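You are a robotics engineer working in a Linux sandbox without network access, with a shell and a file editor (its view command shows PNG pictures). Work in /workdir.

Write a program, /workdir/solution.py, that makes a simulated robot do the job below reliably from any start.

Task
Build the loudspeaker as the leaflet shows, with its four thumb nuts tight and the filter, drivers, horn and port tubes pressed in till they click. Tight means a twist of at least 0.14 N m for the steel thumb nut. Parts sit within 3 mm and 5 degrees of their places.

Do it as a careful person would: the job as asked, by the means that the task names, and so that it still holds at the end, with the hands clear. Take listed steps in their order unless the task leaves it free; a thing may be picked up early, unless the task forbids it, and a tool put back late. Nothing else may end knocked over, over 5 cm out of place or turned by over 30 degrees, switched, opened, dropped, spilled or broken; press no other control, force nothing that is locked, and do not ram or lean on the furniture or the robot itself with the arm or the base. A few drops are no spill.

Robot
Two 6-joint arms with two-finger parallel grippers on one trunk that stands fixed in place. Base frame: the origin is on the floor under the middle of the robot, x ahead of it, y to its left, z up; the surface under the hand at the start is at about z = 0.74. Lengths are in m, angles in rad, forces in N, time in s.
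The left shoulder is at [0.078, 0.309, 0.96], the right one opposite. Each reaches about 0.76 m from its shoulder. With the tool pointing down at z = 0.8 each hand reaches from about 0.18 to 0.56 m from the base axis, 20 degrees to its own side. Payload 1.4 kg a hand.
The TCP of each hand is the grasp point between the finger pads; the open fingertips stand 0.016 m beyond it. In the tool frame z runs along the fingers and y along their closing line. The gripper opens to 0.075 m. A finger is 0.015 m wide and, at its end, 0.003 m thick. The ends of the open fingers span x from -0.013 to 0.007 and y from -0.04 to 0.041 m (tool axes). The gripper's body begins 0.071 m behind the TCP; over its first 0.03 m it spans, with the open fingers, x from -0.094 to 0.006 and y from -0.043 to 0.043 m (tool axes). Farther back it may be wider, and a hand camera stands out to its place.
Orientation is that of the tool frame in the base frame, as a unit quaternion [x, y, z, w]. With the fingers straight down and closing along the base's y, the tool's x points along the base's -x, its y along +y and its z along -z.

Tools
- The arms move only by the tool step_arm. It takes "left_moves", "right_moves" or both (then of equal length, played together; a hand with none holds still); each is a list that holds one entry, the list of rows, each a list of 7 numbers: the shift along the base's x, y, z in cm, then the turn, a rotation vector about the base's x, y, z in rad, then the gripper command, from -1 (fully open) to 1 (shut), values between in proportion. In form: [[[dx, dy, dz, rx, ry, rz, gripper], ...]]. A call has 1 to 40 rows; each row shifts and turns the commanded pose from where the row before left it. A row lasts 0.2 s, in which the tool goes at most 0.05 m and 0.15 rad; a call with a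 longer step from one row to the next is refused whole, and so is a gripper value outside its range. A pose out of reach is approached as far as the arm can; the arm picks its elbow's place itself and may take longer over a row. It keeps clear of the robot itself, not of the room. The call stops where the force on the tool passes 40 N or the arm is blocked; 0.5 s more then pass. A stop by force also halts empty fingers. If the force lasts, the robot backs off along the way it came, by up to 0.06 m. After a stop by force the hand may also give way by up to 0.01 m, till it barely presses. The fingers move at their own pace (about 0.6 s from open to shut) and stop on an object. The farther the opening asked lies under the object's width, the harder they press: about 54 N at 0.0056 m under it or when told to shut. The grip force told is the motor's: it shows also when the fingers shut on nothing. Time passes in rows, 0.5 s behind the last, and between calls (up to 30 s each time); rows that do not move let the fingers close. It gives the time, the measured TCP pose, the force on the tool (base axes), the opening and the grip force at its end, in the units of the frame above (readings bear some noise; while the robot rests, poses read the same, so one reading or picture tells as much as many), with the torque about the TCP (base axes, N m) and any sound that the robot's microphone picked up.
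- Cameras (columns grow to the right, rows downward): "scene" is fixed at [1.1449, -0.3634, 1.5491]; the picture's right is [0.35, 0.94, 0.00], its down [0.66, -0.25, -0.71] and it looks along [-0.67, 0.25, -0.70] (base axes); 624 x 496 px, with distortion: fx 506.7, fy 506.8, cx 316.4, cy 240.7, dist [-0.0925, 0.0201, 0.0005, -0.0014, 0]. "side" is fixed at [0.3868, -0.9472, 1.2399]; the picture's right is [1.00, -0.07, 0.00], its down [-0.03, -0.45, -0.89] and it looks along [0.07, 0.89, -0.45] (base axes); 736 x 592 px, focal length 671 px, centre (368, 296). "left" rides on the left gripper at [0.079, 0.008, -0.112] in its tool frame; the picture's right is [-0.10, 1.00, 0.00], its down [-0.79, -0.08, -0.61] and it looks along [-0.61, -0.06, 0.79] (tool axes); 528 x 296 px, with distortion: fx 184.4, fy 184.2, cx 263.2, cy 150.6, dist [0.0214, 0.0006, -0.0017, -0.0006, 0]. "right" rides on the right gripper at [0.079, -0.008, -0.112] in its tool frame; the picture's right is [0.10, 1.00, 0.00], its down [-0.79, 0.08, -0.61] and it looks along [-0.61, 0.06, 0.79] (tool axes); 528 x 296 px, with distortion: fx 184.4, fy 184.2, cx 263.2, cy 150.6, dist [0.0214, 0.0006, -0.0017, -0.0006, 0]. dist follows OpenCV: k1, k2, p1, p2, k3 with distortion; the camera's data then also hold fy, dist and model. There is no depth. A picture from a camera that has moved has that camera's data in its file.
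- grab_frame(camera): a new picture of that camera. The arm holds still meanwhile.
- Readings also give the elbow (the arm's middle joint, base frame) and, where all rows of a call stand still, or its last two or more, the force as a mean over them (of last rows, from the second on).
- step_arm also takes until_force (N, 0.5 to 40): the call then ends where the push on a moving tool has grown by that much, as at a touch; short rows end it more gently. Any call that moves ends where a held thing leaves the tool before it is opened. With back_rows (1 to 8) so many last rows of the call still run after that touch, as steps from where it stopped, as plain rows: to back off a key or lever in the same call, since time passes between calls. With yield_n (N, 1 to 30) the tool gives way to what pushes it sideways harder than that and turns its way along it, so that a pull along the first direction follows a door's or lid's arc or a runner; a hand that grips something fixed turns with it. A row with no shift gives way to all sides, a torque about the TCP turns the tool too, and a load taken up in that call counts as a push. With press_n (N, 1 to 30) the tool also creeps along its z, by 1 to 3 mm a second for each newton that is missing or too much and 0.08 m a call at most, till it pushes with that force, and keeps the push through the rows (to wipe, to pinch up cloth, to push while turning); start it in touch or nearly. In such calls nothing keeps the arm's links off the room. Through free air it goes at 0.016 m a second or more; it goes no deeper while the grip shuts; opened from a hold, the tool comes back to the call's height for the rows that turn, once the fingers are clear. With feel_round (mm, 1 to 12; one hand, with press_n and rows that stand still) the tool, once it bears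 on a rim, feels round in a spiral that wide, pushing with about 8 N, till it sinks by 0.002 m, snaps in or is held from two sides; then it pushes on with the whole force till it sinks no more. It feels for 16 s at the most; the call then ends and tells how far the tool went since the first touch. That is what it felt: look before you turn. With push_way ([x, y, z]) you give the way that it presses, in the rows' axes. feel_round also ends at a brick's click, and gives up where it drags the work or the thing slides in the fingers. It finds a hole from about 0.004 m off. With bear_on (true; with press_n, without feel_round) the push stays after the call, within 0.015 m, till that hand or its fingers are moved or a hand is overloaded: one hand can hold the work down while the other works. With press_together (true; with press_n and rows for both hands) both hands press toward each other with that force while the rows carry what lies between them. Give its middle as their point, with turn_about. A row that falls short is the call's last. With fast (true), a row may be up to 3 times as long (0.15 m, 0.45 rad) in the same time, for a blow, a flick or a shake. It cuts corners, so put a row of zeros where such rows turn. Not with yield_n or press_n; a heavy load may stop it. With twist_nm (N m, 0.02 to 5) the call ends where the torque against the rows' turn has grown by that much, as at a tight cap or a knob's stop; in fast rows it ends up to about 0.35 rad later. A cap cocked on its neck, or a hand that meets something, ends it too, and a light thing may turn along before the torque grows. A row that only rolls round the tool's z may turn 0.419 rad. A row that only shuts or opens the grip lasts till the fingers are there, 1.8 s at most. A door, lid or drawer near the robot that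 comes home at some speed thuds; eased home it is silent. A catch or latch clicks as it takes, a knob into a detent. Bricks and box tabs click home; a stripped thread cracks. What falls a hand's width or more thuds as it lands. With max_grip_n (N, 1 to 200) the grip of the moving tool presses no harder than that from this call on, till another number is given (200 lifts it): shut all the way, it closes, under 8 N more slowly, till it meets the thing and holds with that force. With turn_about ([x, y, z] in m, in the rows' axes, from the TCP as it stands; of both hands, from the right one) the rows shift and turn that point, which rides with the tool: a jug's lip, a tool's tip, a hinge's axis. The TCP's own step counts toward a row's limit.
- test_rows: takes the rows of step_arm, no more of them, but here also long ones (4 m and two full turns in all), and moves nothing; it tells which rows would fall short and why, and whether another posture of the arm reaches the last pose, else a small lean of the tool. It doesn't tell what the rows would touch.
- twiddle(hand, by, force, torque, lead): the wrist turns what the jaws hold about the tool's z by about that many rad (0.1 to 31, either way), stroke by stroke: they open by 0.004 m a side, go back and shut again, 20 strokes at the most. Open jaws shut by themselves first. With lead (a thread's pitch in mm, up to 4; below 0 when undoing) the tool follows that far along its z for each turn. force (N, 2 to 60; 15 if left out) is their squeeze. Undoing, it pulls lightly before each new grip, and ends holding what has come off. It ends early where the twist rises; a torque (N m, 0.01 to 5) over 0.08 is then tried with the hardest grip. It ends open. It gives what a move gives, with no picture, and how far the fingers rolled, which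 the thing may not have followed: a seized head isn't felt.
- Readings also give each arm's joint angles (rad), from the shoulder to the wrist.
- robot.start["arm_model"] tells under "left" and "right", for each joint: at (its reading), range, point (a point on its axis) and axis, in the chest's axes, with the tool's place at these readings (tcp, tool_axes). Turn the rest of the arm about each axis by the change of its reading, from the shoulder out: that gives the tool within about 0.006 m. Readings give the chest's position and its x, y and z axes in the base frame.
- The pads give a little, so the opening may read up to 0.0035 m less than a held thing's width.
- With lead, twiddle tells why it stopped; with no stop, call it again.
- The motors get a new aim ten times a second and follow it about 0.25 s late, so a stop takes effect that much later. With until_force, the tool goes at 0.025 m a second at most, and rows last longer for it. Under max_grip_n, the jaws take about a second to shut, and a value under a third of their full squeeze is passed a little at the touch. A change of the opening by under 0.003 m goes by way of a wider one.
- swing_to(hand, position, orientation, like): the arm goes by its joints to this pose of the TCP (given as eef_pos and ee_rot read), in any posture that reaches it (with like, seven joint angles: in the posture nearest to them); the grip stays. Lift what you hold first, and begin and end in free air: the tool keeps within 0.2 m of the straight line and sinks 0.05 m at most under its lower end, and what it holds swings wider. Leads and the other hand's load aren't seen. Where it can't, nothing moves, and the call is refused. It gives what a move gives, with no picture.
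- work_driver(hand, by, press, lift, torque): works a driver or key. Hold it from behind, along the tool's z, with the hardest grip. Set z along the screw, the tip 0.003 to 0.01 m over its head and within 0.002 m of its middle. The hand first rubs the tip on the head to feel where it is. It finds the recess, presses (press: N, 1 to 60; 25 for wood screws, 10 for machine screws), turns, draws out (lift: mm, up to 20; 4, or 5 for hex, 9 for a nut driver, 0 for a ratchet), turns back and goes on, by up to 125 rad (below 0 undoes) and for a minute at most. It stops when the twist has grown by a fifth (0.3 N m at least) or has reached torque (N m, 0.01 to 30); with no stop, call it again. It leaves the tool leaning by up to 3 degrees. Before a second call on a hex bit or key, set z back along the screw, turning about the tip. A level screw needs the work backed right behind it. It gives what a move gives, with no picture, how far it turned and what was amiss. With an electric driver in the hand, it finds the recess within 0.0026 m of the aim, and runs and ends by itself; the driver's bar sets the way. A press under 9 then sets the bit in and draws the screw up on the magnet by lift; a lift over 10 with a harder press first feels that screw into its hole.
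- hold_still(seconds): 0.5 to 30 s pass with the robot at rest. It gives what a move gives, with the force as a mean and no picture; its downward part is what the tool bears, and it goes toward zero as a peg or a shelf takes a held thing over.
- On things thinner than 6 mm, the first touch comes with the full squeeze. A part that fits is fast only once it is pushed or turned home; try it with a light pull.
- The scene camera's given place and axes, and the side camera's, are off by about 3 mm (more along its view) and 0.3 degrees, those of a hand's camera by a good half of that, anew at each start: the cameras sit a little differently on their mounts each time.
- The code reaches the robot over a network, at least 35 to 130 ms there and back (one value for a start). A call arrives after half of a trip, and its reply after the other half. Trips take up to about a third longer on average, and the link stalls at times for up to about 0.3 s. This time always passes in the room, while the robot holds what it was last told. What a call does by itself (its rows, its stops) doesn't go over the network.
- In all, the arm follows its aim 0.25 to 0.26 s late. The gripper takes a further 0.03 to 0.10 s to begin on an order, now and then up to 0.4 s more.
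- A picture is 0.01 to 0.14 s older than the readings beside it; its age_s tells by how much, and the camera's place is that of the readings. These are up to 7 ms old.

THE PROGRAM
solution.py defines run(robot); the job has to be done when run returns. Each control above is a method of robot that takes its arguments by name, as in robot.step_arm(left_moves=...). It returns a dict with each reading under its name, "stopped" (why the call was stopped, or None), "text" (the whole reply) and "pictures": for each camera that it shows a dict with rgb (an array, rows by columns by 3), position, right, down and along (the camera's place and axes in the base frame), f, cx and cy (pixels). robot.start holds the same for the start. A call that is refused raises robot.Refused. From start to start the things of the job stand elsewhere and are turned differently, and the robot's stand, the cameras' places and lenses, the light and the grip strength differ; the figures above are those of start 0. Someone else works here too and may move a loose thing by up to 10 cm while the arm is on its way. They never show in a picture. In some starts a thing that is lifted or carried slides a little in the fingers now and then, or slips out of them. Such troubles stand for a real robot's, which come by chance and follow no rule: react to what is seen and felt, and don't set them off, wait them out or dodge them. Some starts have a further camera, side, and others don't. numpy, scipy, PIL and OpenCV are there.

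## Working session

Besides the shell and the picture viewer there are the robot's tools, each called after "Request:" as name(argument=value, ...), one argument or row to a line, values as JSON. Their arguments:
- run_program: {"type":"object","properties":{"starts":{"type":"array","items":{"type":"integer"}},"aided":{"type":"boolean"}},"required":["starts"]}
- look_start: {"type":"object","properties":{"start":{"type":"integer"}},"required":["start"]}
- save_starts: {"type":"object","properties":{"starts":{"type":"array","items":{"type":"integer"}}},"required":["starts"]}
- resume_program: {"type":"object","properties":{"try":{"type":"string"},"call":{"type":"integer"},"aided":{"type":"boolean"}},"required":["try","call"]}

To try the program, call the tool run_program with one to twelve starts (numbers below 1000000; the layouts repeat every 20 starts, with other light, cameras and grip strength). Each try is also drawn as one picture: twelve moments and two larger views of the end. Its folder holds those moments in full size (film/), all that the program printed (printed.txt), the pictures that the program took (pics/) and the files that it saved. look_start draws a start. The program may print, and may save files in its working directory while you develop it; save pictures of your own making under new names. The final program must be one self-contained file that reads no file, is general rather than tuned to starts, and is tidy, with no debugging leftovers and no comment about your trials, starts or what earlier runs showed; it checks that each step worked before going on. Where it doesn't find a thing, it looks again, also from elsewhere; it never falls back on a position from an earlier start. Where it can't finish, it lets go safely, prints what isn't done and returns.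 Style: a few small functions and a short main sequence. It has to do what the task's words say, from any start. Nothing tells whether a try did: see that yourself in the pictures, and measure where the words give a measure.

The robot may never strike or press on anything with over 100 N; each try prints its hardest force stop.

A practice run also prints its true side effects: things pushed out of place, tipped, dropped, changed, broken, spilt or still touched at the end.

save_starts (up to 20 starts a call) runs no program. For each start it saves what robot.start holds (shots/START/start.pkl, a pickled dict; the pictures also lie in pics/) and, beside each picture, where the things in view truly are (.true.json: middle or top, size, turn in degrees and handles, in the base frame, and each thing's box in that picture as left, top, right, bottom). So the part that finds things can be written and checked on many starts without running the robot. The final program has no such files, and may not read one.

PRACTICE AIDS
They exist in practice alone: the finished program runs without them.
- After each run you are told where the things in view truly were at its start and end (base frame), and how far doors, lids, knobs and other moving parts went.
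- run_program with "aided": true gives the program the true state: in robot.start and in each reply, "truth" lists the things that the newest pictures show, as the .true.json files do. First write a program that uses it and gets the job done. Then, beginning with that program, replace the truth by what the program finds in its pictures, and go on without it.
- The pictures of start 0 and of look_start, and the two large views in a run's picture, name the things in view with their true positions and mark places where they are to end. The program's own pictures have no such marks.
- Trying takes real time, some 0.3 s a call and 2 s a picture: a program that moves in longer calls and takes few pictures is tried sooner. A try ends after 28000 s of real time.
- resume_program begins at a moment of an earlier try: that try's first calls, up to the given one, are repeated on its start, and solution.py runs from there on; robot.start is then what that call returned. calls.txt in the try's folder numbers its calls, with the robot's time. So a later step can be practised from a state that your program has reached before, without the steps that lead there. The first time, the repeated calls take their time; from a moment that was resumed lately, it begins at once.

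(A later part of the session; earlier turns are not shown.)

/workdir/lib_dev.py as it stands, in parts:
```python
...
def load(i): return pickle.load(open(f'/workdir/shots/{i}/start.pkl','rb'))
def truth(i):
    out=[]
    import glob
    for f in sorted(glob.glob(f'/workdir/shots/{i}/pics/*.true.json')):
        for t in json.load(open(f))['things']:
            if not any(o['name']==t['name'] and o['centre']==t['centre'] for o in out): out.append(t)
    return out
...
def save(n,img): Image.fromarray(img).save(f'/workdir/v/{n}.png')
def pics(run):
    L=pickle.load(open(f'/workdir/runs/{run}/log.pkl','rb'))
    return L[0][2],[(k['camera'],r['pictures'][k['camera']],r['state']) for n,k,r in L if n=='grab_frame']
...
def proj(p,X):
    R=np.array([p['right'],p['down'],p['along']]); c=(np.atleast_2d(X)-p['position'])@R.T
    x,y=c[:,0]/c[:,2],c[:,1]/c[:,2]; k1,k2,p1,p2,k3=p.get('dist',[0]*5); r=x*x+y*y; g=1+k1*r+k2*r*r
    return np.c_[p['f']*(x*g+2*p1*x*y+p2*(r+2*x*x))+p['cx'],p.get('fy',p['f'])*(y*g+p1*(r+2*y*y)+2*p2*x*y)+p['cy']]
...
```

```bash
cd /workdir
cat > vis.py <<'E'
import cv2
import numpy as np
from scipy.spatial.transform import Rotation

MM = 0.001


def turn(vector):
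    return cv2.Rodrigues(np.asarray(vector, float))[0]


def frame(position=(0, 0, 0), rotation=np.eye(3)):
    pose = np.eye(4)
    pose[:3, :3], pose[:3, 3] = rotation, position
    return pose


def flat(x, y, z, yaw=0.0):
    return frame((x, y, z), turn((0, 0, yaw)))


def inverse(pose):
    return frame(-pose[:3, :3].T @ pose[:3, 3], pose[:3, :3].T)


def apply(pose, points):
    return np.asarray(points) @ pose[:3, :3].T + pose[:3, 3]


def nudged(pose, twist):
    return frame(pose[:3, 3] + twist[:3], turn(twist[3:]) @ pose[:3, :3])


def twist_to(pose, goal):
    return np.r_[goal[:3, 3] - pose[:3, 3], Rotation.from_matrix(goal[:3, :3] @ pose[:3, :3].T).as_rotvec()]


def yaw_of(pose):
    return np.arctan2(pose[1, 0], pose[0, 0])


EDGE, DARK_LINE = 0, 1


class Shape:
    """Edges to look for and solids that hide them; given in mm, kept in m."""

    def __init__(self, step=3.0):
        self.step, self.marks, self.boxes, self.drums, self.limbs = step, np.zeros((0, 9)), [], [], []
        self.tags = []; self.tag = ''

    def add(self, points, tangents, kind, weight):
        n = len(points)
        self.tags.append(self.tag)
        self.marks = np.vstack([self.marks, np.c_[points * MM, tangents, [kind] * n, [weight] * n, [len(self.tags) - 1] * n]])

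    def line(self, a, b, kind=EDGE, weight=1.0):
        a, b = np.array(a, float), np.array(b, float)
        length = np.linalg.norm(b - a)
        n = max(int(length / self.step + 0.37) - 1, 1)
        self.add(a + np.outer(np.arange(1, n + 1) / (n + 1), b - a), [(b - a) / length] * n, kind, weight)

    def loop(self, corners, **how):
        for a, b in zip(corners, corners[1:] + corners[:1]):
            self.line(a, b, **how)

    def rect(self, x, y, z, at=(0, 0), **how):
        self.loop([(at[0] + i * x, at[1] + j * y, z) for i, j in CORNERS], **how)

    def uprights(self, x, y, z0, z1, **how):
        for i, j in CORNERS:
            self.line((i * x, j * y, z0), (i * x, j * y, z1), **how)

    def ring(self, centre, radius, n, axes=(0, 1), weight=1.0):
        angle = np.arange(n) * 2 * np.pi / n
        u, v = np.eye(3)[list(axes)]
        out, along = np.outer(np.cos(angle), u) + np.outer(np.sin(angle), v), np.outer(-np.sin(angle), u) + np.outer(np.cos(angle), v)
        self.add(np.array(centre) + radius * out, along, EDGE, weight)

    def box(self, a, b):
        self.boxes.append((np.minimum(a, b) * MM + 0.0003, np.maximum(a, b) * MM - 0.0003))

    def drum(self, radius, z0, z1, at=(0, 0), limbs=0, weight=1.0):
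        self.drums.append(np.array([*at, radius - 0.3, z0 + 0.3, z1 - 0.3]) * MM)
        self.tags.append(self.tag)
        for z in np.linspace(z0, z1, limbs + 2)[1:-1]:
            self.limbs.append([at[0] * MM, at[1] * MM, z * MM, radius * MM, weight, len(self.tags) - 1])

    def outline(self, eye):
        """The marks, with the sides of the drums as seen from eye."""
        if not self.limbs:
            return self.marks
        limbs = np.array(self.limbs * 2)
        to_eye = eye[:2] - limbs[:, :2]
        half = np.arccos(np.minimum(limbs[:, 3] / np.linalg.norm(to_eye, axis=1), 1))
        angle = np.arctan2(to_eye[:, 1], to_eye[:, 0]) + half * np.repeat([1, -1], len(self.limbs))
        xy = limbs[:, :2] + limbs[:, 3:4] * np.c_[np.cos(angle), np.sin(angle)]
        return np.vstack([self.marks, np.c_[xy, limbs[:, 2], [[0, 0, 1, EDGE]] * len(xy), limbs[:, 4:]]])

    def hides(self, eye, points):
        way = points - eye + 1e-12
        hidden = np.zeros(len(points), bool)
        for low, high in self.boxes:
            a, b = (low - eye) / way, (high - eye) / way
            hidden |= np.minimum(a, b).max(1).clip(0) < np.minimum(np.maximum(a, b).min(1), 1)
        for x, y, radius, z0, z1 in self.drums:
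            off, flat2 = eye[:2] - (x, y), (way[:, :2] ** 2).sum(1)
            middle = -(way[:, :2] @ off) / flat2
            half = np.sqrt(np.maximum(middle ** 2 - (off @ off - radius ** 2) / flat2, 0))
            a, b = (z0 - eye[2]) / way[:, 2], (z1 - eye[2]) / way[:, 2]
            hidden |= np.maximum(middle - half, np.minimum(a, b)).clip(0) < np.minimum(middle + half, np.maximum(a, b)).clip(None, 1)
        return hidden


CORNERS = [(1, 1), (-1, 1), (-1, -1), (1, -1)]


class View:
    """A picture with its lens and the camera's pose."""

    def __init__(self, picture):
        self.rgb = picture['rgb']
        self.image = self.rgb.astype(np.float32)
        self.focal = np.array([picture['f'], picture.get('fy', picture['f'])])
        self.centre = np.array([picture['cx'], picture['cy']]) - 0.5
        self.dist = np.array(picture.get('dist', np.zeros(5)), float)
        axes = np.array([picture['right'], picture['down'], picture['along']]).T
        self.pose = frame(picture['position'], Rotation.from_matrix(axes).as_matrix())
        self.clear = np.zeros(self.rgb.shape[:2], np.uint8)
        self.clear[3:-3, 3:-3] = 1

    def project(self, points, pose=None):
        local = apply(inverse(self.pose if pose is None else pose), points)
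        x, y = (local[..., i] / np.maximum(local[..., 2], 1e-3) for i in (0, 1))
        x, y = x.clip(-2, 2), y.clip(-2, 2)
        k1, k2, p1, p2, _ = self.dist
        r = x * x + y * y
        gain = 1 + k1 * r + k2 * r * r
        bent = np.stack([x * gain + 2 * p1 * x * y + p2 * (r + 2 * x * x), y * gain + p1 * (r + 2 * y * y) + 2 * p2 * x * y], -1)
        return bent * self.focal + self.centre

    def is_clear(self, pixels):
        height, width = self.clear.shape
        return self.clear[pixels[..., 1].round().clip(0, height - 1).astype(int), pixels[..., 0].round().clip(0, width - 1).astype(int)] > 0


def sample(image, pixels, how=cv2.INTER_LINEAR):
    return cv2.remap(image, pixels.astype(np.float32), None, how, borderMode=cv2.BORDER_REPLICATE)


class Thing:
    def __init__(self, name, shape, pose, spread):
        self.name, self.shape, self.pose, self.spread = name, shape, pose, np.array(spread, float)


class Marks:
    """The marks of some things that a view can see."""

    def __init__(self, view, things, others=()):
        eye = view.pose[:3, 3]
        marks = [t.shape.outline(apply(inverse(t.pose), eye)) for t in things]
        owner = np.concatenate([[i] * len(m) for i, m in enumerate(marks)]).astype(int)
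        points = np.vstack([apply(t.pose, m[:, :3]) for t, m in zip(things, marks)])
        tangents = np.vstack([m[:, 3:6] @ t.pose[:3, :3].T for t, m in zip(things, marks)])
        pixels = view.project(points)
        seen = np.flatnonzero(view.is_clear(pixels))
        for thing in [*things, *others]:
            back = inverse(thing.pose)
            seen = seen[~thing.shape.hides(apply(back, eye), apply(back, points[seen]))]
        marks = np.vstack(marks)[seen]
        self.index = seen
        self.owner, self.local, self.kind, self.pixels = owner[seen], marks[:, :3], marks[:, 6], pixels[seen]
        self.tag = marks[:, 8].astype(int)
        along = view.project(points[seen] + tangents[seen] * MM) - self.pixels
        length = np.linalg.norm(along, axis=1) + 1e-9
        self.along = along / length[:, None]
        self.normal = self.along[:, ::-1] * (1, -1)
        self.weight = marks[:, 7] * np.minimum(length * np.array([t.shape.step for t in things])[self.owner] / 3, 1)

    def search(self, view, reach, keep=3):
        """The strongest edges across each mark: their offsets in pixels and how clear they are."""
        steps = np.arange(-reach - 2.5, reach + 2.51, 0.5)
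        across = self.pixels[:, None] + steps[:, None] * self.normal[:, None]
        colour = sum(sample(view.image, across + k * self.along[:, None], cv2.INTER_CUBIC) for k in (-1, 0, 1)) / 3
        level = colour[:, 4:-4].mean(2) + 40
        edge = np.linalg.norm(colour[:, 5:-3] - colour[:, 3:-5], axis=2) / level
        grey = colour.mean(2)
        line = (np.minimum(grey[:, 8:], grey[:, :-8]) * 0.2 + (grey[:, 8:] + grey[:, :-8]) * 0.4 - grey[:, 4:-4]).clip(0) / level
        strength = np.where(self.kind[:, None] == EDGE, edge, line)
        left, mid, right = strength[:, :-2], strength[:, 1:-1], strength[:, 2:]
        peak = mid * ((mid > left) & (mid >= right) & view.is_clear(across[:, 5:-5]))
        offset = steps[5:-5] + 0.25 * (right - left) / np.maximum(2 * mid - left - right, 1e-6)
        best = np.argsort(-peak, axis=1)[:, :keep]
        peak = np.take_along_axis(peak, best, 1)
        return np.take_along_axis(offset, best, 1), peak ** 2 / (peak ** 2 + 0.08 ** 2) * (peak / (peak[:, :1] + 1e-6)) ** 0.5


def fit(view, things, camera_spread, reaches=(6, 2.5), others=(), pivot=None):
    """Moves the camera and the things till their marks lie on the picture's edges."""
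    bodies = [view, *things]
    prior = [b.pose for b in bodies]
    stiff = np.diag(1 / np.concatenate([camera_spread] + [t.spread for t in things]) ** 2)
    for reach in reaches:
        marks = Marks(view, things, others)
        if len(marks.owner) == 0:
            return None
        offsets, clarity = marks.search(view, reach)
        rows = np.arange(len(marks.owner))[:, None]
        for sigma in np.geomspace(reach * 0.6, max(reach * 0.15, 0.45), 6):
            poses = np.array([t.pose for t in things])[marks.owner]
            arms = np.einsum('nij,nj->ni', poses[:, :3, :3], marks.local)
            points = arms + poses[:, :3, 3]
            errors = offsets - ((view.project(points) - marks.pixels) * marks.normal).sum(1)[:, None]
            odds = clarity * np.exp(-0.5 * (errors / sigma) ** 2)
            trust = odds.sum(1) / (odds.sum(1) + 0.1)
            error = (odds * errors).sum(1) / (odds.sum(1) + 1e-9)
            local = apply(inverse(view.pose), points)
            n = marks.normal * view.focal / local[:, 2:]
            pull = np.c_[n, -(n * local[:, :2]).sum(1) / local[:, 2]] @ view.pose[:3, :3].T
            slope = np.zeros((len(points), len(stiff)))
            slope[:, :6] = -np.c_[pull, np.cross(points - view.pose[:3, 3], pull)]
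            slope[rows, 6 + 6 * marks.owner[:, None] + np.arange(6)] = np.c_[pull, np.cross(arms, pull)]
            weight = trust * marks.weight / (sigma + 0.4) ** 2
            info = slope.T * weight @ slope + stiff
            home = np.concatenate([twist_to(b.pose, p) for b, p in zip(bodies, prior)])
            step = np.linalg.solve(info, slope.T @ (weight * error) + stiff @ home)
            for body, twist in zip(bodies, step.reshape(-1, 6)):
                body.pose = nudged(body.pose, twist)
    marks.trust, marks.error, marks.slope, marks.w, marks.info, marks.pull, marks.stiff, marks.home = trust, error, slope, weight, info, pull, stiff, home
    return marks


def edge_maps(view, blur):
    """For eight directions, how much each pixel looks like an edge that way."""
    image = cv2.GaussianBlur(view.image, (0, 0), 0.7)
    gx, gy = (cv2.Sobel(image, cv2.CV_32F, i, 1 - i) / 8 for i in (1, 0))
    level = (image.mean(2) + 40) ** 2
    xx, xy, yy = ((a * b).sum(2) / level for a, b in ((gx, gx), (gx, gy), (gy, gy)))
    angle, power = np.arctan2(2 * xy, xx - yy) / 2, xx + yy
    power = power / (power + 0.04 ** 2 + cv2.GaussianBlur(power, (0, 0), 2)) * view.clear
    maps = [cv2.GaussianBlur(power * np.cos(angle - np.float32(k * np.pi / 8)) ** 8, (0, 0), blur) for k in range(8)]
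    return np.array([m - cv2.blur(m, (21, 21)) for m in maps]) * view.clear


def edge_score(maps, pixels, normals, weights):
    way = (np.arctan2(normals[..., 1], normals[..., 0]) * 8 / np.pi).round().astype(int) % 8
    height, width = maps.shape[1:]
    column, row = (pixels[..., 0] + 0.5).clip(0, width - 1).astype(int), (pixels[..., 1] + 0.5).clip(0, height - 1).astype(int)
    return (maps[way, row, column] * weights).sum(-1)


def aim_camera(view, things, span, pivot):
    """Turns the camera about the pivot by up to span, to where the things' edges match best."""
    marks = Marks(view, things)
    pick = slice(None, None, len(marks.owner) // 300 + 1)
    points = np.array([apply(things[i].pose, p) for i, p in zip(marks.owner[pick], marks.local[pick])])
    maps = edge_maps(view, 1.5)
    pixels = view.project(points)
    base = frame(pivot, view.pose[:3, :3])
    moved = lambda w: nudged(base, np.r_[0, 0, 0, view.pose[:3, :3] @ w]) @ inverse(base) @ view.pose
    flow = np.array([view.project(points, moved(w * 0.01)) - pixels for w in np.eye(3)]) / 0.01
    a, b = np.arange(-span, span, 0.008), np.arange(-span, span, 0.016)
    grid = np.stack(np.meshgrid(a, a, b), -1).reshape(-1, 3).astype(np.float32)
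    score = edge_score(maps, pixels.astype(np.float32) + np.tensordot(grid, flow.astype(np.float32), 1), marks.normal[pick], marks.weight[pick])
    out = []
    for _ in range(4):
        w = grid[score.argmax()]
        out.append(moved(w))
        score[np.linalg.norm(grid - w, axis=1) < 0.03] = -1e9
    return out
E
cat > shapes.py <<'E'
from vis import *
from types import SimpleNamespace
DIM=dict(H=78,wi=53,li=188,F=9,px=41,py=176,sx=47,sy=182,sr=3,kx=31.5,ky=19.5,kz=11,gx=47,g0=29.5,g1=32.5,g2=39.5,g3=42.5,gz=58,l0=-60,l1=60,lz0=30,lz1=48,
 hx=47,hy=182,hr=3.7,dx=15,d1=63,d2=126,dr=22.5,qx=15,qr=20.5,ox=-37.5,oy=95,orad=12.5,
 Rx=150,Ry=95,Lx=140,Ly=95,mi=3,
 fx=30,fy=18,fz=26,bx=52.5,bz=64,by=21,bh=30,br=10,
 padx=25,pady=50,padc=3,nr=11,nz=13,nh=3,
 wr=27,wz=45,wi2=23,wf=38,mr=17,mz=15,hw=25,hz=45,hf=37,tr=15,tz=45,tf=37,tb=12,ti=11.5,
 )
def make(D):
    d=SimpleNamespace(**D); S={}
    s=S['cabinet']=Shape(4)
    s.tag='top'; s.rect(65,200,d.H)
    s.tag='foot'; s.rect(65,200,0,weight=.3)
    s.tag='corner'; s.uprights(65,200,0,d.H,weight=.5)
    s.tag='label'; s.loop([(-65,d.l0,d.lz0),(-65,d.l1,d.lz0),(-65,d.l1,d.lz1),(-65,d.l0,d.lz1)])
    s.tag='floor'; s.rect(d.wi,d.li,d.F,weight=.3)
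    s.tag='socket'; s.rect(d.kx,d.ky,d.kz,kind=DARK_LINE,weight=2)
    s.box((-65,-200,0),(65,200,d.F))
    for k in (1,-1):
        s.tag='inner'; s.line((k*d.wi,-d.py,d.H),(k*d.wi,d.py,d.H)); s.line((-d.px,k*d.li,d.H),(d.px,k*d.li,d.H))
        s.box((k*d.wi,-200,0),(k*65,200,d.H)); s.box((-65,k*d.li,0),(65,k*200,d.H))
    for i,j in CORNERS:
        s.tag='posttop'; s.line((i*d.px,j*d.py,d.H),(i*d.wi,j*d.py,d.H)); s.line((i*d.px,j*d.py,d.H),(i*d.px,j*d.li,d.H))
        s.tag='post'
        for x,y in ((d.px,d.py),(d.px,d.li),(d.wi,d.py)): s.line((i*x,j*y,d.F),(i*x,j*y,d.H),weight=.5)
        s.box((i*d.px,j*d.py,0),(i*d.wi,j*d.li,d.H))
        s.tag='stud'; s.drum(d.sr,d.H,95,(i*d.sx,j*d.sy),limbs=4,weight=.5)
        s.tag='guide'
        for y in (d.g0,d.g1,d.g2,d.g3): s.line((i*d.gx,j*y,d.F),(i*d.gx,j*y,d.gz),weight=.3)
    s=S['baffle']=Shape(4)
    s.tag='top'; s.rect(65,200,9); s.tag='foot'; s.rect(65,200,0); s.box((-65,-200,0),(65,200,9))
    s.tag='square'; s.rect(d.qr,d.qr,9,at=(d.qx,0))
    for i,j in CORNERS: s.tag='hole'; s.ring((i*d.hx,j*d.hy,9),d.hr,8)
    for j in (1,-1):
        s.tag='round'; s.ring((d.dx,j*d.d1,9),d.dr,32); s.ring((d.dx,j*d.d2,9),d.dr,32)
        s.tag='port'; s.ring((d.ox,j*d.oy,9),d.orad,20)
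    for n,x,y in (('matR',d.Rx,d.Ry),('matL',d.Lx,d.Ly)):
        s=S[n]=Shape(5); s.tag='in'; s.rect(x-d.mi,y-d.mi,8)
    s=S['filter']=Shape(3)
    s.tag='top'; s.rect(d.fx,d.fy,d.fz); s.tag='foot'; s.rect(d.fx,d.fy,0); s.tag='up'; s.uprights(d.fx,d.fy,0,d.fz); s.box((-d.fx,-d.fy,0),(d.fx,d.fy,d.fz))
    s=S['brace']=Shape(3)
    s.tag='top'; s.rect(3,d.bx,d.bz); s.tag='foot'; s.rect(3,d.bx,0); s.tag='up'; s.uprights(3,d.bx,4,d.bz); s.box((-3,-d.bx,0),(3,d.bx,d.bz))
    s.tag='hole'
    for i,j in CORNERS: s.ring((3*i,j*d.by,d.bh),d.br,20,axes=(1,2))
    s=S['pad']=Shape(3)
    s.tag='top'; s.rect(d.padx,d.pady,20-d.padc); s.tag='foot'; s.rect(d.padx,d.pady,0,weight=.3); s.box((-d.padx,-d.pady,0),(d.padx,d.pady,20-d.padc))
    s=S['nut']=Shape(3)
    s.tag='top'; s.ring((0,0,d.nz),d.nr,24); s.tag='hole'; s.ring((0,0,d.nz),d.nh,8); s.tag='foot'; s.ring((0,0,0),d.nr,24,weight=.5); s.tag='side'; s.drum(d.nr,0,d.nz,limbs=3)
    s=S['driver']=Shape(3)
    s.tag='top'; s.ring((0,0,d.wz),d.wr,48); s.tag='in'; s.ring((0,0,d.wz),d.wi2,48); s.tag='under'; s.ring((0,0,d.wf),d.wr,48); s.tag='side'; s.drum(d.wr,d.wf,d.wz,limbs=2)
    s.tag='magnet'; s.drum(d.mr,0,d.mz,limbs=4); s.tag='foot'; s.ring((0,0,0),d.mr,32,weight=.5); s.drum(19,d.mz,d.wf)
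    s=S['horn']=Shape(3)
    s.tag='top'; s.rect(d.hw,d.hw,d.hz); s.tag='under'; s.rect(d.hw,d.hw,d.hf); s.tag='up'; s.uprights(d.hw,d.hw,d.hf,d.hz); s.box((-d.hw,-d.hw,d.hf),(d.hw,d.hw,d.hz)); s.drum(15,0,d.hf)
    s=S['port']=Shape(3)
    s.tag='top'; s.ring((0,0,d.tz),d.tr,32); s.tag='in'; s.ring((0,0,d.tz),d.ti,24,weight=.3); s.tag='under'; s.ring((0,0,d.tf),d.tr,32); s.tag='side'; s.drum(d.tr,d.tf,d.tz,limbs=2)
    s.tag='tube'; s.drum(d.tb,0,d.tf,limbs=10); s.tag='foot'; s.ring((0,0,0),d.tb,24)
    return S
KIND={'plywood speaker cabinet':'cabinet','plywood brace':'brace','felt pad':'pad','speaker baffle':'baffle','filter module':'filter','steel thumb nut':'nut','cone driver':'driver','treble horn':'horn'}
def world(T,S):
    sp=[.0007,.0007,1e-4,1e-4,1e-4,.006]; out=[]
    for t in T:
        k=KIND[t['name']]; out.append(Thing(k,S[k],flat(*t['centre'][:2],t['foot_top_z'][0],np.radians(t['yaw']+90)),sp))
    g=lambda n:[t for t in out if t.name==n]
    h=g('horn')[0].pose; f=g('filter')[0].pose
    out.append(Thing('matL',S['matL'],h@flat(-.1,0,-.008),sp)); out.append(Thing('matR',S['matR'],f@flat(.02,.059,-.008),sp))
    out[-1].spread[:2]=out[-2].spread[:2]=.003
    for y in (.07,-.07): out.append(Thing('port',S['port'],h@flat(0,y,0),sp))
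    return out
def draw(view,things,k=3,marks=None):
    im=cv2.resize(view.rgb,None,fx=k,fy=k,interpolation=cv2.INTER_CUBIC)
    m=Marks(view,things)
    for p in m.pixels: cv2.circle(im,tuple(int(v) for v in ((p+.5)*k-.5)*16),16,(0,255,0),-1,cv2.LINE_AA,4)
    return im
def grip_mask(view,side):
    poly=np.array([(105,225),(125,195),(160,160),(213,112),(222,120),(215,205),(265,205),(268,232),(305,232),(305,130),(314,120),(345,150),(406,215),(362,265),(365,296),(150,296),(145,265)])
    if side=='left': poly=np.array([(125,220),(165,170),(213,124),(224,135),(223,225),(260,225),(262,208),(305,205),(305,120),(313,115),(360,160),(402,195),(417,225),(385,260),(380,296),(165,296),(165,265)])
    cv2.fillPoly(view.clear,[poly],0)
E
cat > t1.py <<'E'
from lib_dev import *; from shapes import *; import time
S=make(DIM); out={}
for run in ('003_start0','003_start4','003_start10','003_start15'):
    s,P=pics(run); T=truth(int(run.split('start')[1])); line=[]
    for i,(c,p,st) in enumerate(P[:27]):
        if i in (0,1,2,22,23): continue
        v=View(p); grip_mask(v,c); p0=v.pose; best=None; t=time.time()
        for pose in aim_camera(v,world(T,S),0.13,apply(p0,[0,.1,-.03])):
            v.pose=pose; W=world(T,S)
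            for w in W: w.spread=w.spread*.3
            m=fit(v,W,[.01]*3+[.05]*3,(8,5,2.5))
            sc=(m.trust*m.weight).sum()/m.weight.sum()
            if best is None or sc>best[0]: best=(sc,v.pose)
        out[run,i]=best[1]; d=twist_to(p0,best[1])
        line.append('%d:%.2f/%.0fmm/%.1f'%(i,best[0],np.linalg.norm(d[:3])*1e3,np.degrees(np.linalg.norm(d[3:]))))
    print(run,*line,time.time()-t)
pickle.dump(out,open('poses.pkl','wb'))
s,P=pics('003_start0'); ims=[]
for i in (5,16):
    v=View(P[i][1]); grip_mask(v,P[i][0]); v.pose=out['003_start0',i]; ims.append(draw(v,world(truth(0),S))[:600])
i=10;v=View(P[i][1]); grip_mask(v,P[i][0]); v.pose=out['003_start0',i]; ims.append(draw(v,world(truth(0),S))[:600])
save('a',np.vstack(ims))
E
export OMP_NUM_THREADS=1 OPENBLAS_NUM_THREADS=1; time python3 t1.py
```

```text
003_start0 3:0.69/4mm/2.4 4:0.66/3mm/2.2 5:0.62/3mm/2.0 6:0.69/6mm/2.6 7:0.72/3mm/2.3 8:0.71/3mm/2.4 9:0.70/5mm/2.2 10:0.72/3mm/2.0 11:0.71/5mm/2.6 12:0.70/7mm/2.8 13:0.75/2mm/2.1 14:0.75/5mm/2.4 15:0.74/2mm/2.2 16:0.76/3mm/3.0 17:0.69/3mm/2.1 18:0.71/4mm/2.5 19:0.79/3mm/2.9 20:0.72/4mm/2.9 21:0.73/5mm/2.4 24:0.76/4mm/3.2 25:0.78/7mm/2.9 26:0.77/4mm/3.2 1.022172451019287
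003_start4 3:0.59/10mm/3.2 4:0.60/7mm/3.2 5:0.61/9mm/3.2 6:0.68/9mm/3.1 7:0.64/7mm/3.3 8:0.64/7mm/3.3 9:0.66/9mm/3.0 10:0.69/7mm/3.0 11:0.70/7mm/3.4 12:0.67/8mm/3.3 13:0.69/4mm/3.2 14:0.68/7mm/2.9 15:0.70/5mm/3.1 16:0.72/4mm/2.9 17:0.72/1mm/2.9 18:0.67/2mm/3.3 19:0.72/2mm/3.0 20:0.70/7mm/3.2 21:0.67/7mm/3.9 24:0.73/6mm/2.8 25:0.73/6mm/3.0 26:0.75/3mm/2.8 1.0692880153656006
003_start10 3:0.69/5mm/2.4 4:0.68/6mm/2.3 5:0.65/6mm/2.3 6:0.71/4mm/2.4 7:0.71/4mm/2.2 8:0.70/5mm/2.5 9:0.69/4mm/2.4 10:0.75/5mm/2.0 11:0.75/5mm/2.1 12:0.72/5mm/2.1 13:0.73/9mm/2.3 14:0.76/5mm/2.5 15:0.73/4mm/2.1 16:0.74/4mm/3.3 17:0.75/3mm/3.6 18:0.71/4mm/3.2 19:0.70/3mm/3.5 20:0.68/3mm/3.1 21:0.67/5mm/2.8 24:0.73/7mm/3.0 25:0.74/6mm/3.5 26:0.76/5mm/3.5 0.7419784069061279
003_start15 3:0.71/7mm/2.4 4:0.69/6mm/2.4 5:0.68/6mm/2.3 6:0.73/7mm/2.2 7:0.76/7mm/2.6 8:0.75/7mm/2.6 9:0.77/8mm/2.2 10:0.78/6mm/2.4 11:0.80/6mm/2.6 12:0.74/5mm/2.5 13:0.78/4mm/2.6 14:0.79/7mm/2.2 15:0.77/6mm/2.5 16:0.68/8mm/3.2 17:0.66/6mm/2.7 18:0.63/5mm/2.1 19:0.66/5mm/2.6 20:0.64/5mm/2.7 21:0.63/7mm/2.2 24:0.70/7mm/2.8 25:0.67/4mm/2.7 26:0.69/5mm/3.0 0.7750706672668457
real	1m7.059s
user	1m1.648s
sys	0m5.234s
```

View /workdir/v/a.png

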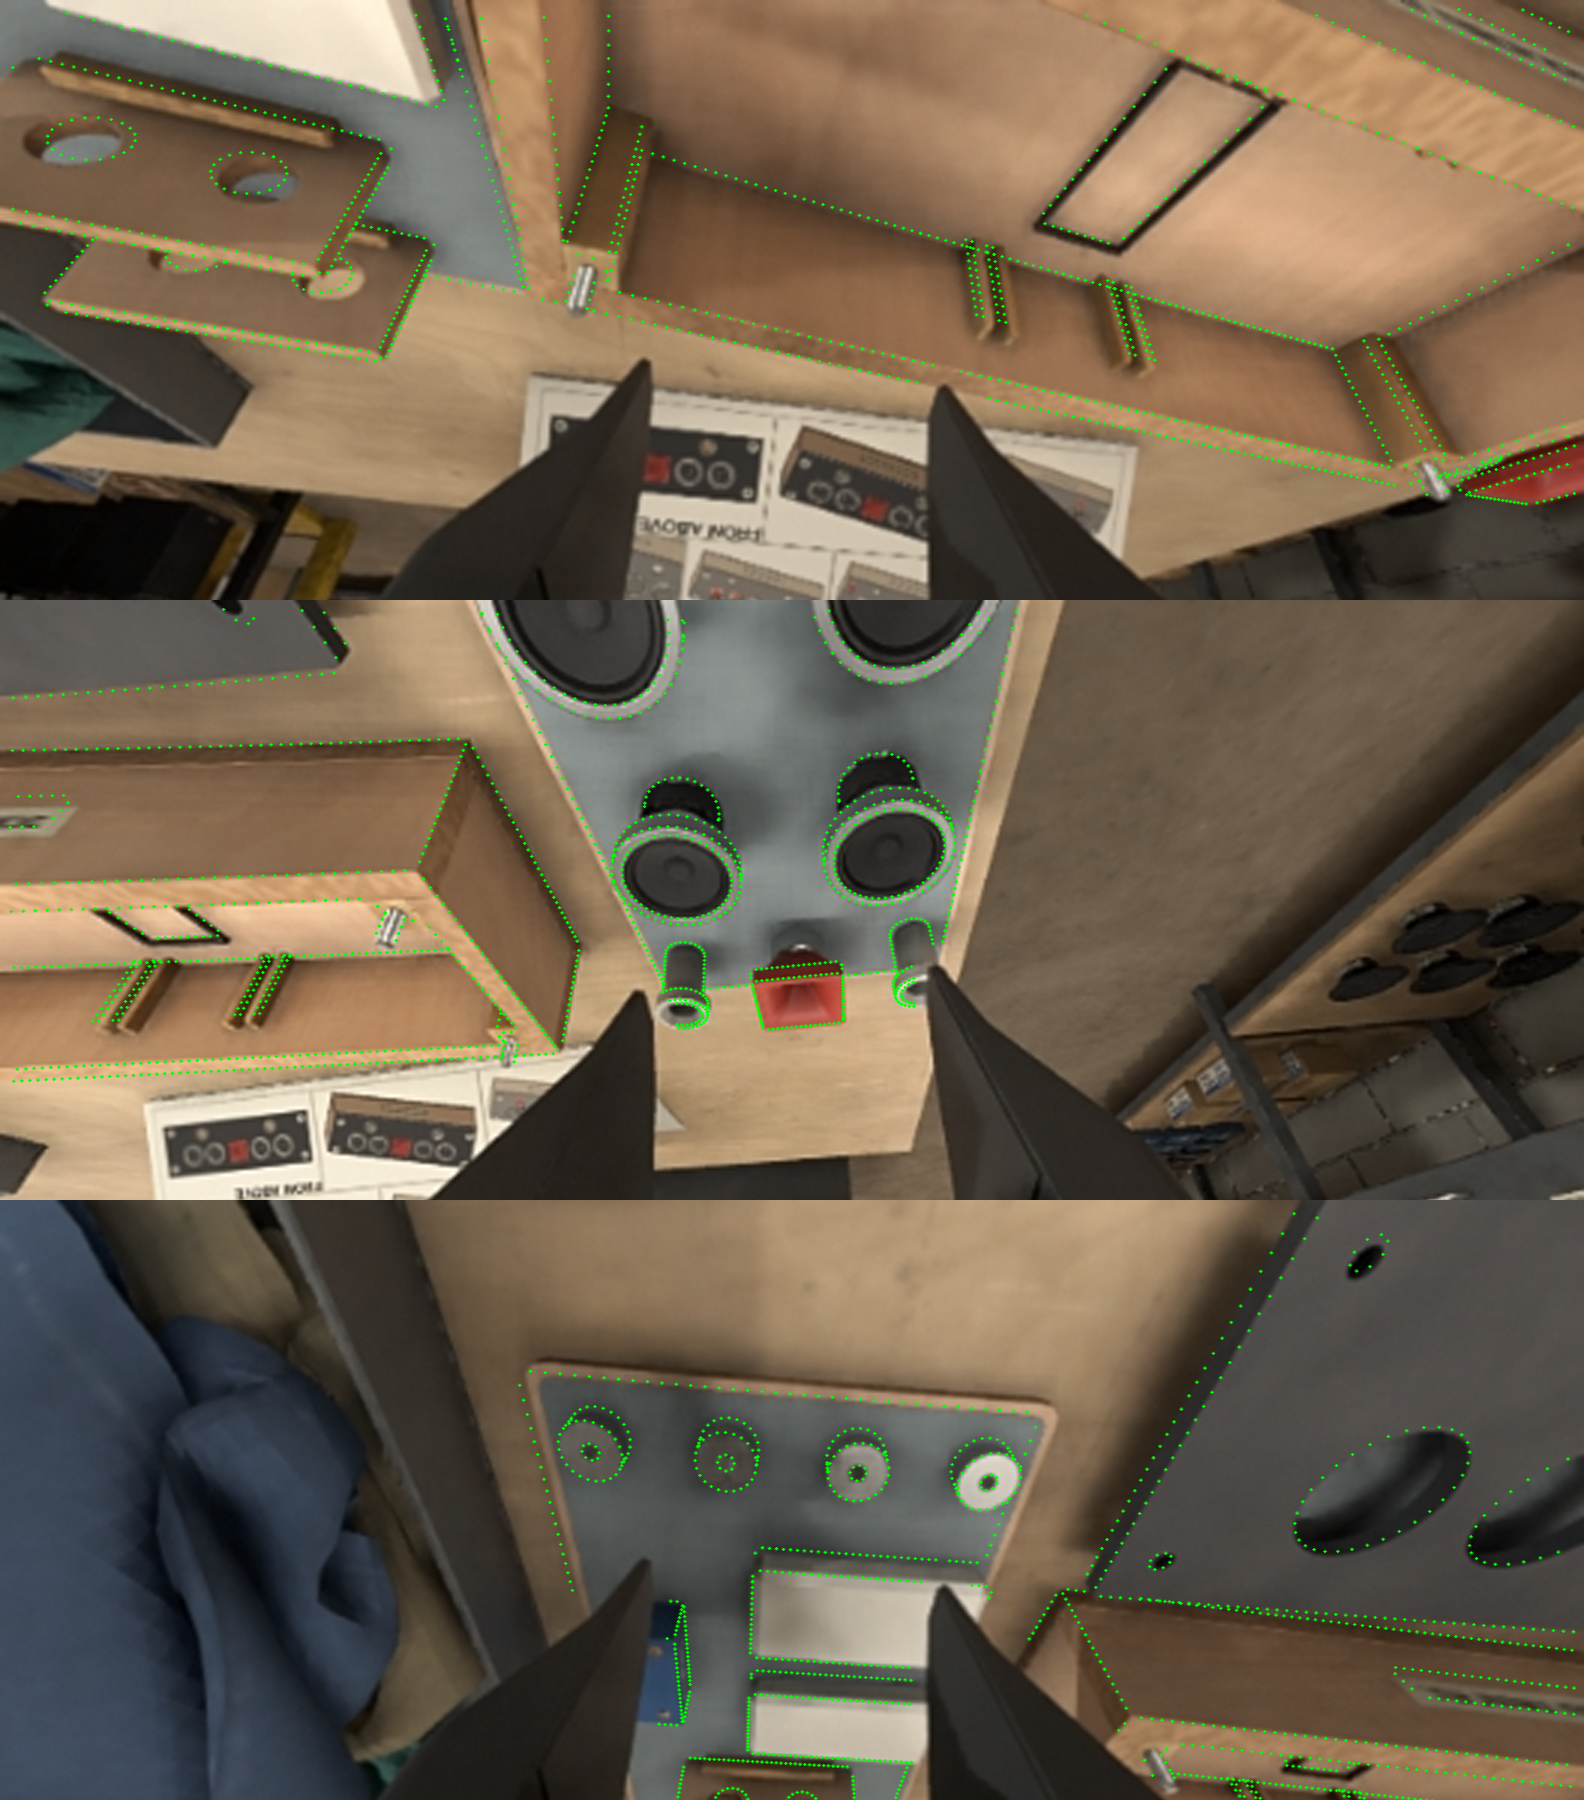

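```bash
cd /workdir; cat > ortho.py <<'E'
from lib_dev import *; from shapes import *
S=make(DIM); poses=pickle.load(open('poses.pkl','rb'))
RUNS={run:pics(run)[1] for run in ('003_start0','003_start4','003_start10','003_start15')}
def ortho(name,o,u,v,ur,vr,k=8,idx=None,which=0,tick=5):
    a,b=np.meshgrid(np.arange(ur[0],ur[1],1/k),np.arange(vr[1],vr[0],-1/k))
    X=(np.array(o)+a[...,None]*u+b[...,None]*v)*MM; acc=0; ws=0; n=np.cross(u,v)
    for (run,i),pose in poses.items():
        if idx and i not in idx: continue
        c,p,_=RUNS[run][i]; V=View(p); grip_mask(V,c); V.pose=pose; W=world(truth(int(run.split('start')[1])),S)
        for w in W: w.spread=w.spread*.5
        fit(V,W,[.003]*3+[.01]*3,(2.5,))
        t=[w for w in W if w.name==name][which]; P=apply(t.pose,X); px=V.project(P)
        d=V.pose[:3,3]-P; L=np.linalg.norm(d,axis=2); w=((d@(t.pose[:3,:3]@n))/L).clip(0)**2/L**4*V.is_clear(px)
        sm=P[::k,::k]; hid=np.zeros(sm.shape[:2],bool)
        for q in W: hid|=q.shape.hides(apply(inverse(q.pose),V.pose[:3,3]),apply(inverse(q.pose),sm.reshape(-1,3))).reshape(hid.shape)
        w=w*cv2.resize((~hid).astype(np.uint8),px.shape[1::-1],interpolation=0)
        acc=acc+sample(V.image,px,cv2.INTER_CUBIC)*w[...,None]; ws=ws+w
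    im=(acc/(ws[...,None]+1e-9)).clip(0,255).astype(np.uint8).copy()
    for x in range(int(np.ceil(ur[0]/tick))*tick,ur[1],tick):
        c=int((x-ur[0])*k); cv2.line(im,(c,0),(c,8),(0,255,0)); cv2.line(im,(c,im.shape[0]//2),(c,im.shape[0]//2+4),(0,255,0))
        if x%10==0: cv2.putText(im,str(x),(c-10,20),0,.4,(0,255,255))
    for y in range(int(np.ceil(vr[0]/tick))*tick,vr[1],tick):
        r=int((vr[1]-y)*k); cv2.line(im,(0,r),(8,r),(0,255,0)); cv2.line(im,(im.shape[1]//2,r),(im.shape[1]//2+4,r),(0,255,0))
        if y%10==0: cv2.putText(im,str(y),(10,r+4),0,.4,(0,255,255))
    return im
if __name__=='__main__':
    x,y,z=np.eye(3)
    save('a',grid([ortho('cabinet',(48,0,0),-y,z,(-50,50),(5,80),7,idx=(3,4,5,20,21)),ortho('cabinet',(0,0,78),-y,x,(150,210),(-5,70),7,idx=(5,6,11,12,9)),
     ortho('cabinet',(-65,0,0),-y,z,(-70,70),(0,80),5,idx=(7,8,20,25)),ortho('brace',(-3,0,0),-y,z,(-58,58),(-3,70),6,idx=(11,12,5))],2))
E
export OMP_NUM_THREADS=1 OPENBLAS_NUM_THREADS=1; time python3 ortho.py
```

```text
real	0m7.316s
user	0m7.240s
sys	0m0.304s
```

View /workdir/v/a.png

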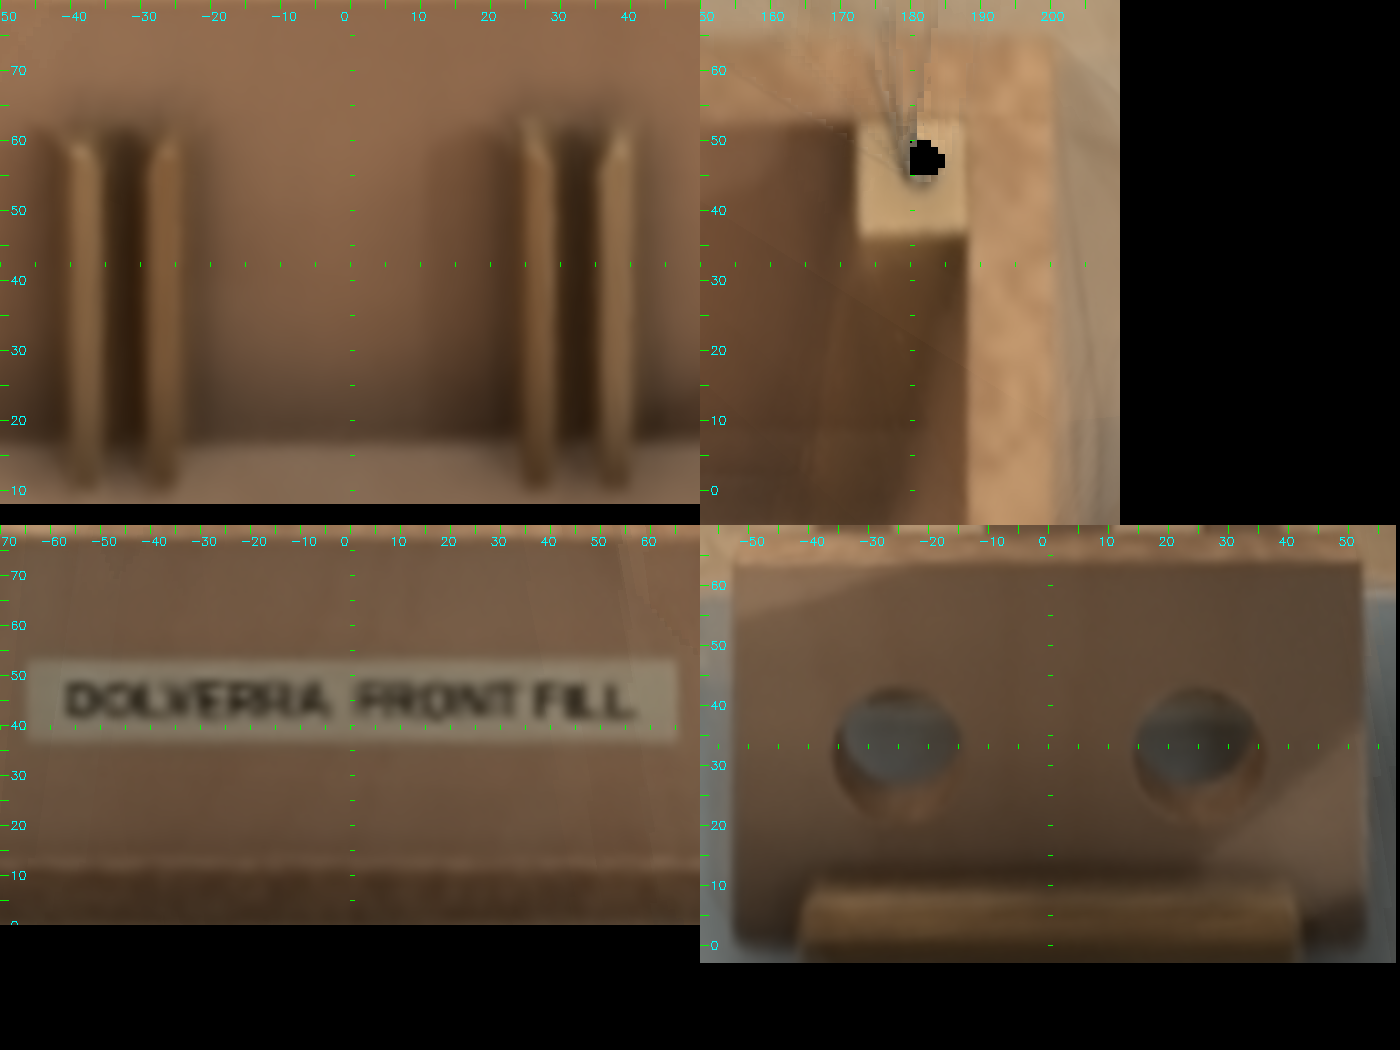

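```bash
cd /workdir; python3 - <<'E'
s=open('shapes.py').read()
s=s.replace("F=9,px=41,py=176","F=12,px=37,py=172").replace("kx=31.5,ky=19.5,kz=11,gx=47,g0=29.5,g1=32.5,g2=39.5,g3=42.5,gz=58,l0=-60,l1=60,lz0=30,lz1=48","kx=31.5,ky=19.7,kz=14,gx=47,g0=24.7,g1=28.7,g2=35.3,g3=39.3,gz=58,l0=-65,l1=65,lz0=37,lz1=53").replace("by=21,bh=30,br=10","by=25,bh=32,br=11").replace("tr=15,","tr=16,").replace("Rx=150,Ry=95","Rx=150,Ry=94")
open('shapes.py','w').write(s)
E
cat > ba.py <<'E'
from lib_dev import *; from shapes import *; import collections,sys
poses=pickle.load(open('poses.pkl','rb'))
RUNS={run:pics(run)[1] for run in ('003_start0','003_start4','003_start10','003_start15')}
D=dict(DIM); names=[n for n in D if n not in ('mi','gz')]; intr=np.zeros(3)
for it in range(4):
    S=make(D); SD=[make(dict(D,**{n:D[n]+1e-3})) for n in names]
    H=np.eye(len(names)+3)/2**2; g=np.zeros(len(names)+3); st=collections.defaultdict(list)
    for (run,i),pose in poses.items():
        c,p,_=RUNS[run][i]; V=View(p); grip_mask(V,c); V.pose=pose; W=world(truth(int(run.split('start')[1])),S)
        for w in W: w.spread[:2]*=.7
        V.centre=V.centre+intr[:2]; V.focal=V.focal+intr[2]
        m=fit(V,W,[.01]*3+[.03]*3,(4,2.5)); poses[run,i]=V.pose
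        eyes=[apply(inverse(t.pose),V.pose[:3,3]) for t in W]
        base=[t.shape.outline(e)[:,:3] for t,e in zip(W,eyes)]; Jd=np.zeros((len(m.owner),len(names)+3))
        for k,Sk in enumerate(SD):
            ds=[]
            for t,e,b in zip(W,eyes,base):
                a,o=Sk[t.name],t.shape
                ds.append(b*0 if a.marks.shape==o.marks.shape and (a.marks==o.marks).all() and a.limbs==o.limbs else (a.outline(e)[:,:3]-b)@t.pose[:3,:3].T/1e-3)
            Jd[:,k]=(np.vstack(ds)[m.index]*m.pull).sum(1)
        Jd[:,-3:-1]=m.normal; Jd[:,-1]=((m.pixels-V.centre)/V.focal*m.normal).sum(1)
        B=m.slope.T*m.w@Jd; C=np.linalg.solve(m.info,B)
        H+=Jd.T*m.w@Jd-B.T@C; g+=Jd.T@(m.w*m.error)-C.T@(m.slope.T@(m.w*m.error)+m.stiff@m.home)
        for o,tg,tr,e in zip(m.owner,m.tag,m.trust,m.error): st[W[o].name,W[o].shape.tags[tg]].append((tr,e))
    d=np.linalg.solve(H,g)*1.4
    for n,x in zip(names,d): D[n]+=x
    intr+=d[-3:]; print(it,intr.round(2),np.abs(d).max())
sd=np.sqrt(np.diag(np.linalg.inv(H)))
print(' '.join('%s=%.2f(%.2f)'%(n,D[n],s) for n,s in zip(names,sd)))
print('; '.join('%s %s %.2f %.2f'%(*k,np.mean([a for a,b in v]),np.sqrt(sum(a*b*b for a,b in v)/sum(a for a,b in v))) for k,v in sorted(st.items())))
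pickle.dump(poses,open('poses.pkl','wb')); pickle.dump(D,open('dim.pkl','wb'))
E
export OMP_NUM_THREADS=1 OPENBLAS_NUM_THREADS=1; time python3 ba.py
```

```text
0 [ 0.2  -0.19 -0.22] 1.6870510103076266
1 [0.15 0.08 0.18] 0.6283954068902522
2 [0.13 0.09 0.19] 0.478426219476311
3 [0.13 0.08 0.22] 0.6761459653478975
H=77.40(0.04) wi=52.34(0.02) li=187.37(0.04) F=12.20(0.07) px=36.73(0.04) py=171.80(0.05) sx=46.42(0.05) sy=181.14(0.06) sr=2.53(0.04) kx=31.47(0.07) ky=19.85(0.04) kz=13.99(0.07) gx=46.03(0.07) g0=24.20(0.10) g1=29.20(0.10) g2=34.63(0.10) g3=39.74(0.10) l0=-65.10(0.22) l1=65.00(0.22) lz0=36.18(0.08) lz1=52.69(0.07) hx=46.07(0.06) hy=180.96(0.07) hr=3.08(0.04) dx=16.02(0.03) d1=63.00(0.04) d2=125.00(0.05) dr=22.59(0.02) qx=16.04(0.06) qr=20.09(0.04) ox=-36.00(0.05) oy=94.00(0.06) orad=11.98(0.04) Rx=148.46(0.12) Ry=95.56(0.06) Lx=139.15(0.21) Ly=93.79(0.06) fx=29.80(0.07) fy=17.89(0.05) fz=24.94(0.10) bx=52.48(0.05) bz=63.11(0.06) by=25.02(0.05) bh=31.04(0.07) br=10.98(0.04) padx=25.41(0.03) pady=50.24(0.05) padc=4.35(0.06) nr=10.76(0.03) nz=12.52(0.10) nh=2.64(0.06) wr=26.95(0.02) wz=44.19(0.06) wi2=22.08(0.02) wf=35.81(0.08) mr=18.19(0.05) mz=14.63(1.94) hw=25.08(0.04) hz=43.95(0.08) hf=35.50(0.09) tr=16.10(0.04) tz=43.23(0.07) tf=35.35(0.09) tb=11.51(0.04) ti=11.45(0.12)
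baffle foot 0.82 0.27; baffle hole 0.86 0.27; baffle port 0.86 0.33; baffle round 0.85 0.23; baffle square 0.82 0.25; baffle top 0.87 0.19; brace foot 0.52 0.55; brace hole 0.76 0.35; brace top 0.77 0.41; brace up 0.79 0.29; cabinet corner 0.81 0.38; cabinet floor 0.82 0.25; cabinet foot 0.86 0.23; cabinet guide 0.80 0.31; cabinet inner 0.84 0.26; cabinet label 0.84 0.24; cabinet post 0.70 0.39; cabinet posttop 0.83 0.37; cabinet socket 0.89 0.18; cabinet stud 0.74 0.39; cabinet top 0.79 0.30; driver foot 0.71 0.49; driver in 0.86 0.34; driver magnet 0.86 0.32; driver side 0.79 0.37; driver top 0.80 0.34; driver under 0.74 0.39; filter foot 0.82 0.32; filter top 0.84 0.32; filter up 0.84 0.27; horn top 0.85 0.32; horn under 0.80 0.33; horn up 0.53 0.63; matL in 0.85 0.25; matR in 0.78 0.31; nut foot 0.56 0.64; nut hole 0.85 0.27; nut side 0.76 0.39; nut top 0.84 0.27; pad foot 0.53 0.53; pad top 0.81 0.33; port foot 0.86 0.33; port in 0.56 0.55; port side 0.75 0.38; port top 0.79 0.36; port tube 0.84 0.29; port under 0.78 0.36
real	0m39.102s
user	0m38.806s
sys	0m0.280s
```

```bash
cd /workdir; python3 - <<'E'
s=open('ba.py').read()
s=s.replace("D=dict(DIM);","G=float(sys.argv[1]); D=pickle.load(open('dim.pkl','rb'));").replace("V.pose=pose;","V.pose=pose; V.image=(255*(V.image/255)**G*(1+.8*(G-1))).astype(np.float32);").replace("pickle.dump(poses","0 and pickle.dump(poses").replace("; pickle.dump(D,open('dim.pkl','wb'))","").replace("*1.4","*1.1").replace("print('; '","print(np.mean([a*b*b for v in st.values() for a,b in v]),np.mean([a for v in st.values() for a,b in v])); 0 and print('; '").replace("'%s=%.2f(%.2f)'%(n,D[n],s)","'%s=%.2f'%(n,D[n])")
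open('ba2.py','w').write(s)
E
export OMP_NUM_THREADS=1 OPENBLAS_NUM_THREADS=1; python3 ba2.py 1.0 > o1 & python3 ba2.py 2.2 > o2; wait; tail -n 3 o1 o2
```

```text
==> o1 <==
3 [0.11 0.07 0.2 ] 0.3677111759490132
H=77.41 wi=52.34 li=187.36 F=12.21 px=36.72 py=171.80 sx=46.43 sy=181.13 sr=2.52 kx=31.47 ky=19.85 kz=14.00 gx=46.03 g0=24.20 g1=29.20 g2=34.63 g3=39.74 l0=-65.09 l1=65.02 lz0=36.18 lz1=52.70 hx=46.07 hy=180.96 hr=3.08 dx=16.02 d1=63.01 d2=125.00 dr=22.59 qx=16.05 qr=20.09 ox=-36.00 oy=94.00 orad=11.98 Rx=148.51 Ry=95.61 Lx=139.16 Ly=93.79 fx=29.79 fy=17.88 fz=24.92 bx=52.50 bz=63.12 by=25.03 bh=31.02 br=11.00 padx=25.41 pady=50.24 padc=4.36 nr=10.75 nz=12.52 nh=2.63 wr=26.95 wz=44.20 wi2=22.08 wf=35.81 mr=18.18 mz=13.13 hw=25.08 hz=43.96 hf=35.51 tr=16.09 tz=43.23 tf=35.37 tb=11.51 ti=11.37
0.08129081366248975 0.7984485369348208

==> o2 <==
3 [0.09 0.07 0.16] 0.7609217723782415
H=77.51 wi=52.35 li=187.42 F=12.23 px=36.71 py=171.85 sx=46.42 sy=181.11 sr=2.57 kx=31.49 ky=19.83 kz=14.28 gx=46.04 g0=24.28 g1=28.97 g2=34.93 g3=39.71 l0=-65.07 l1=65.05 lz0=36.31 lz1=52.80 hx=46.07 hy=181.00 hr=3.47 dx=16.06 d1=63.02 d2=125.03 dr=22.77 qx=16.05 qr=20.29 ox=-35.99 oy=94.00 orad=12.19 Rx=148.56 Ry=95.68 Lx=138.89 Ly=93.79 fx=29.81 fy=17.90 fz=25.23 bx=52.54 bz=63.29 by=25.06 bh=31.22 br=11.03 padx=25.41 pady=50.18 padc=4.21 nr=10.73 nz=12.60 nh=2.75 wr=26.93 wz=44.28 wi2=22.20 wf=35.90 mr=18.56 mz=11.90 hw=25.04 hz=44.07 hf=35.70 tr=16.08 tz=43.28 tf=35.46 tb=11.56 ti=11.44
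0.07889350230630089 0.8170269937247642
```

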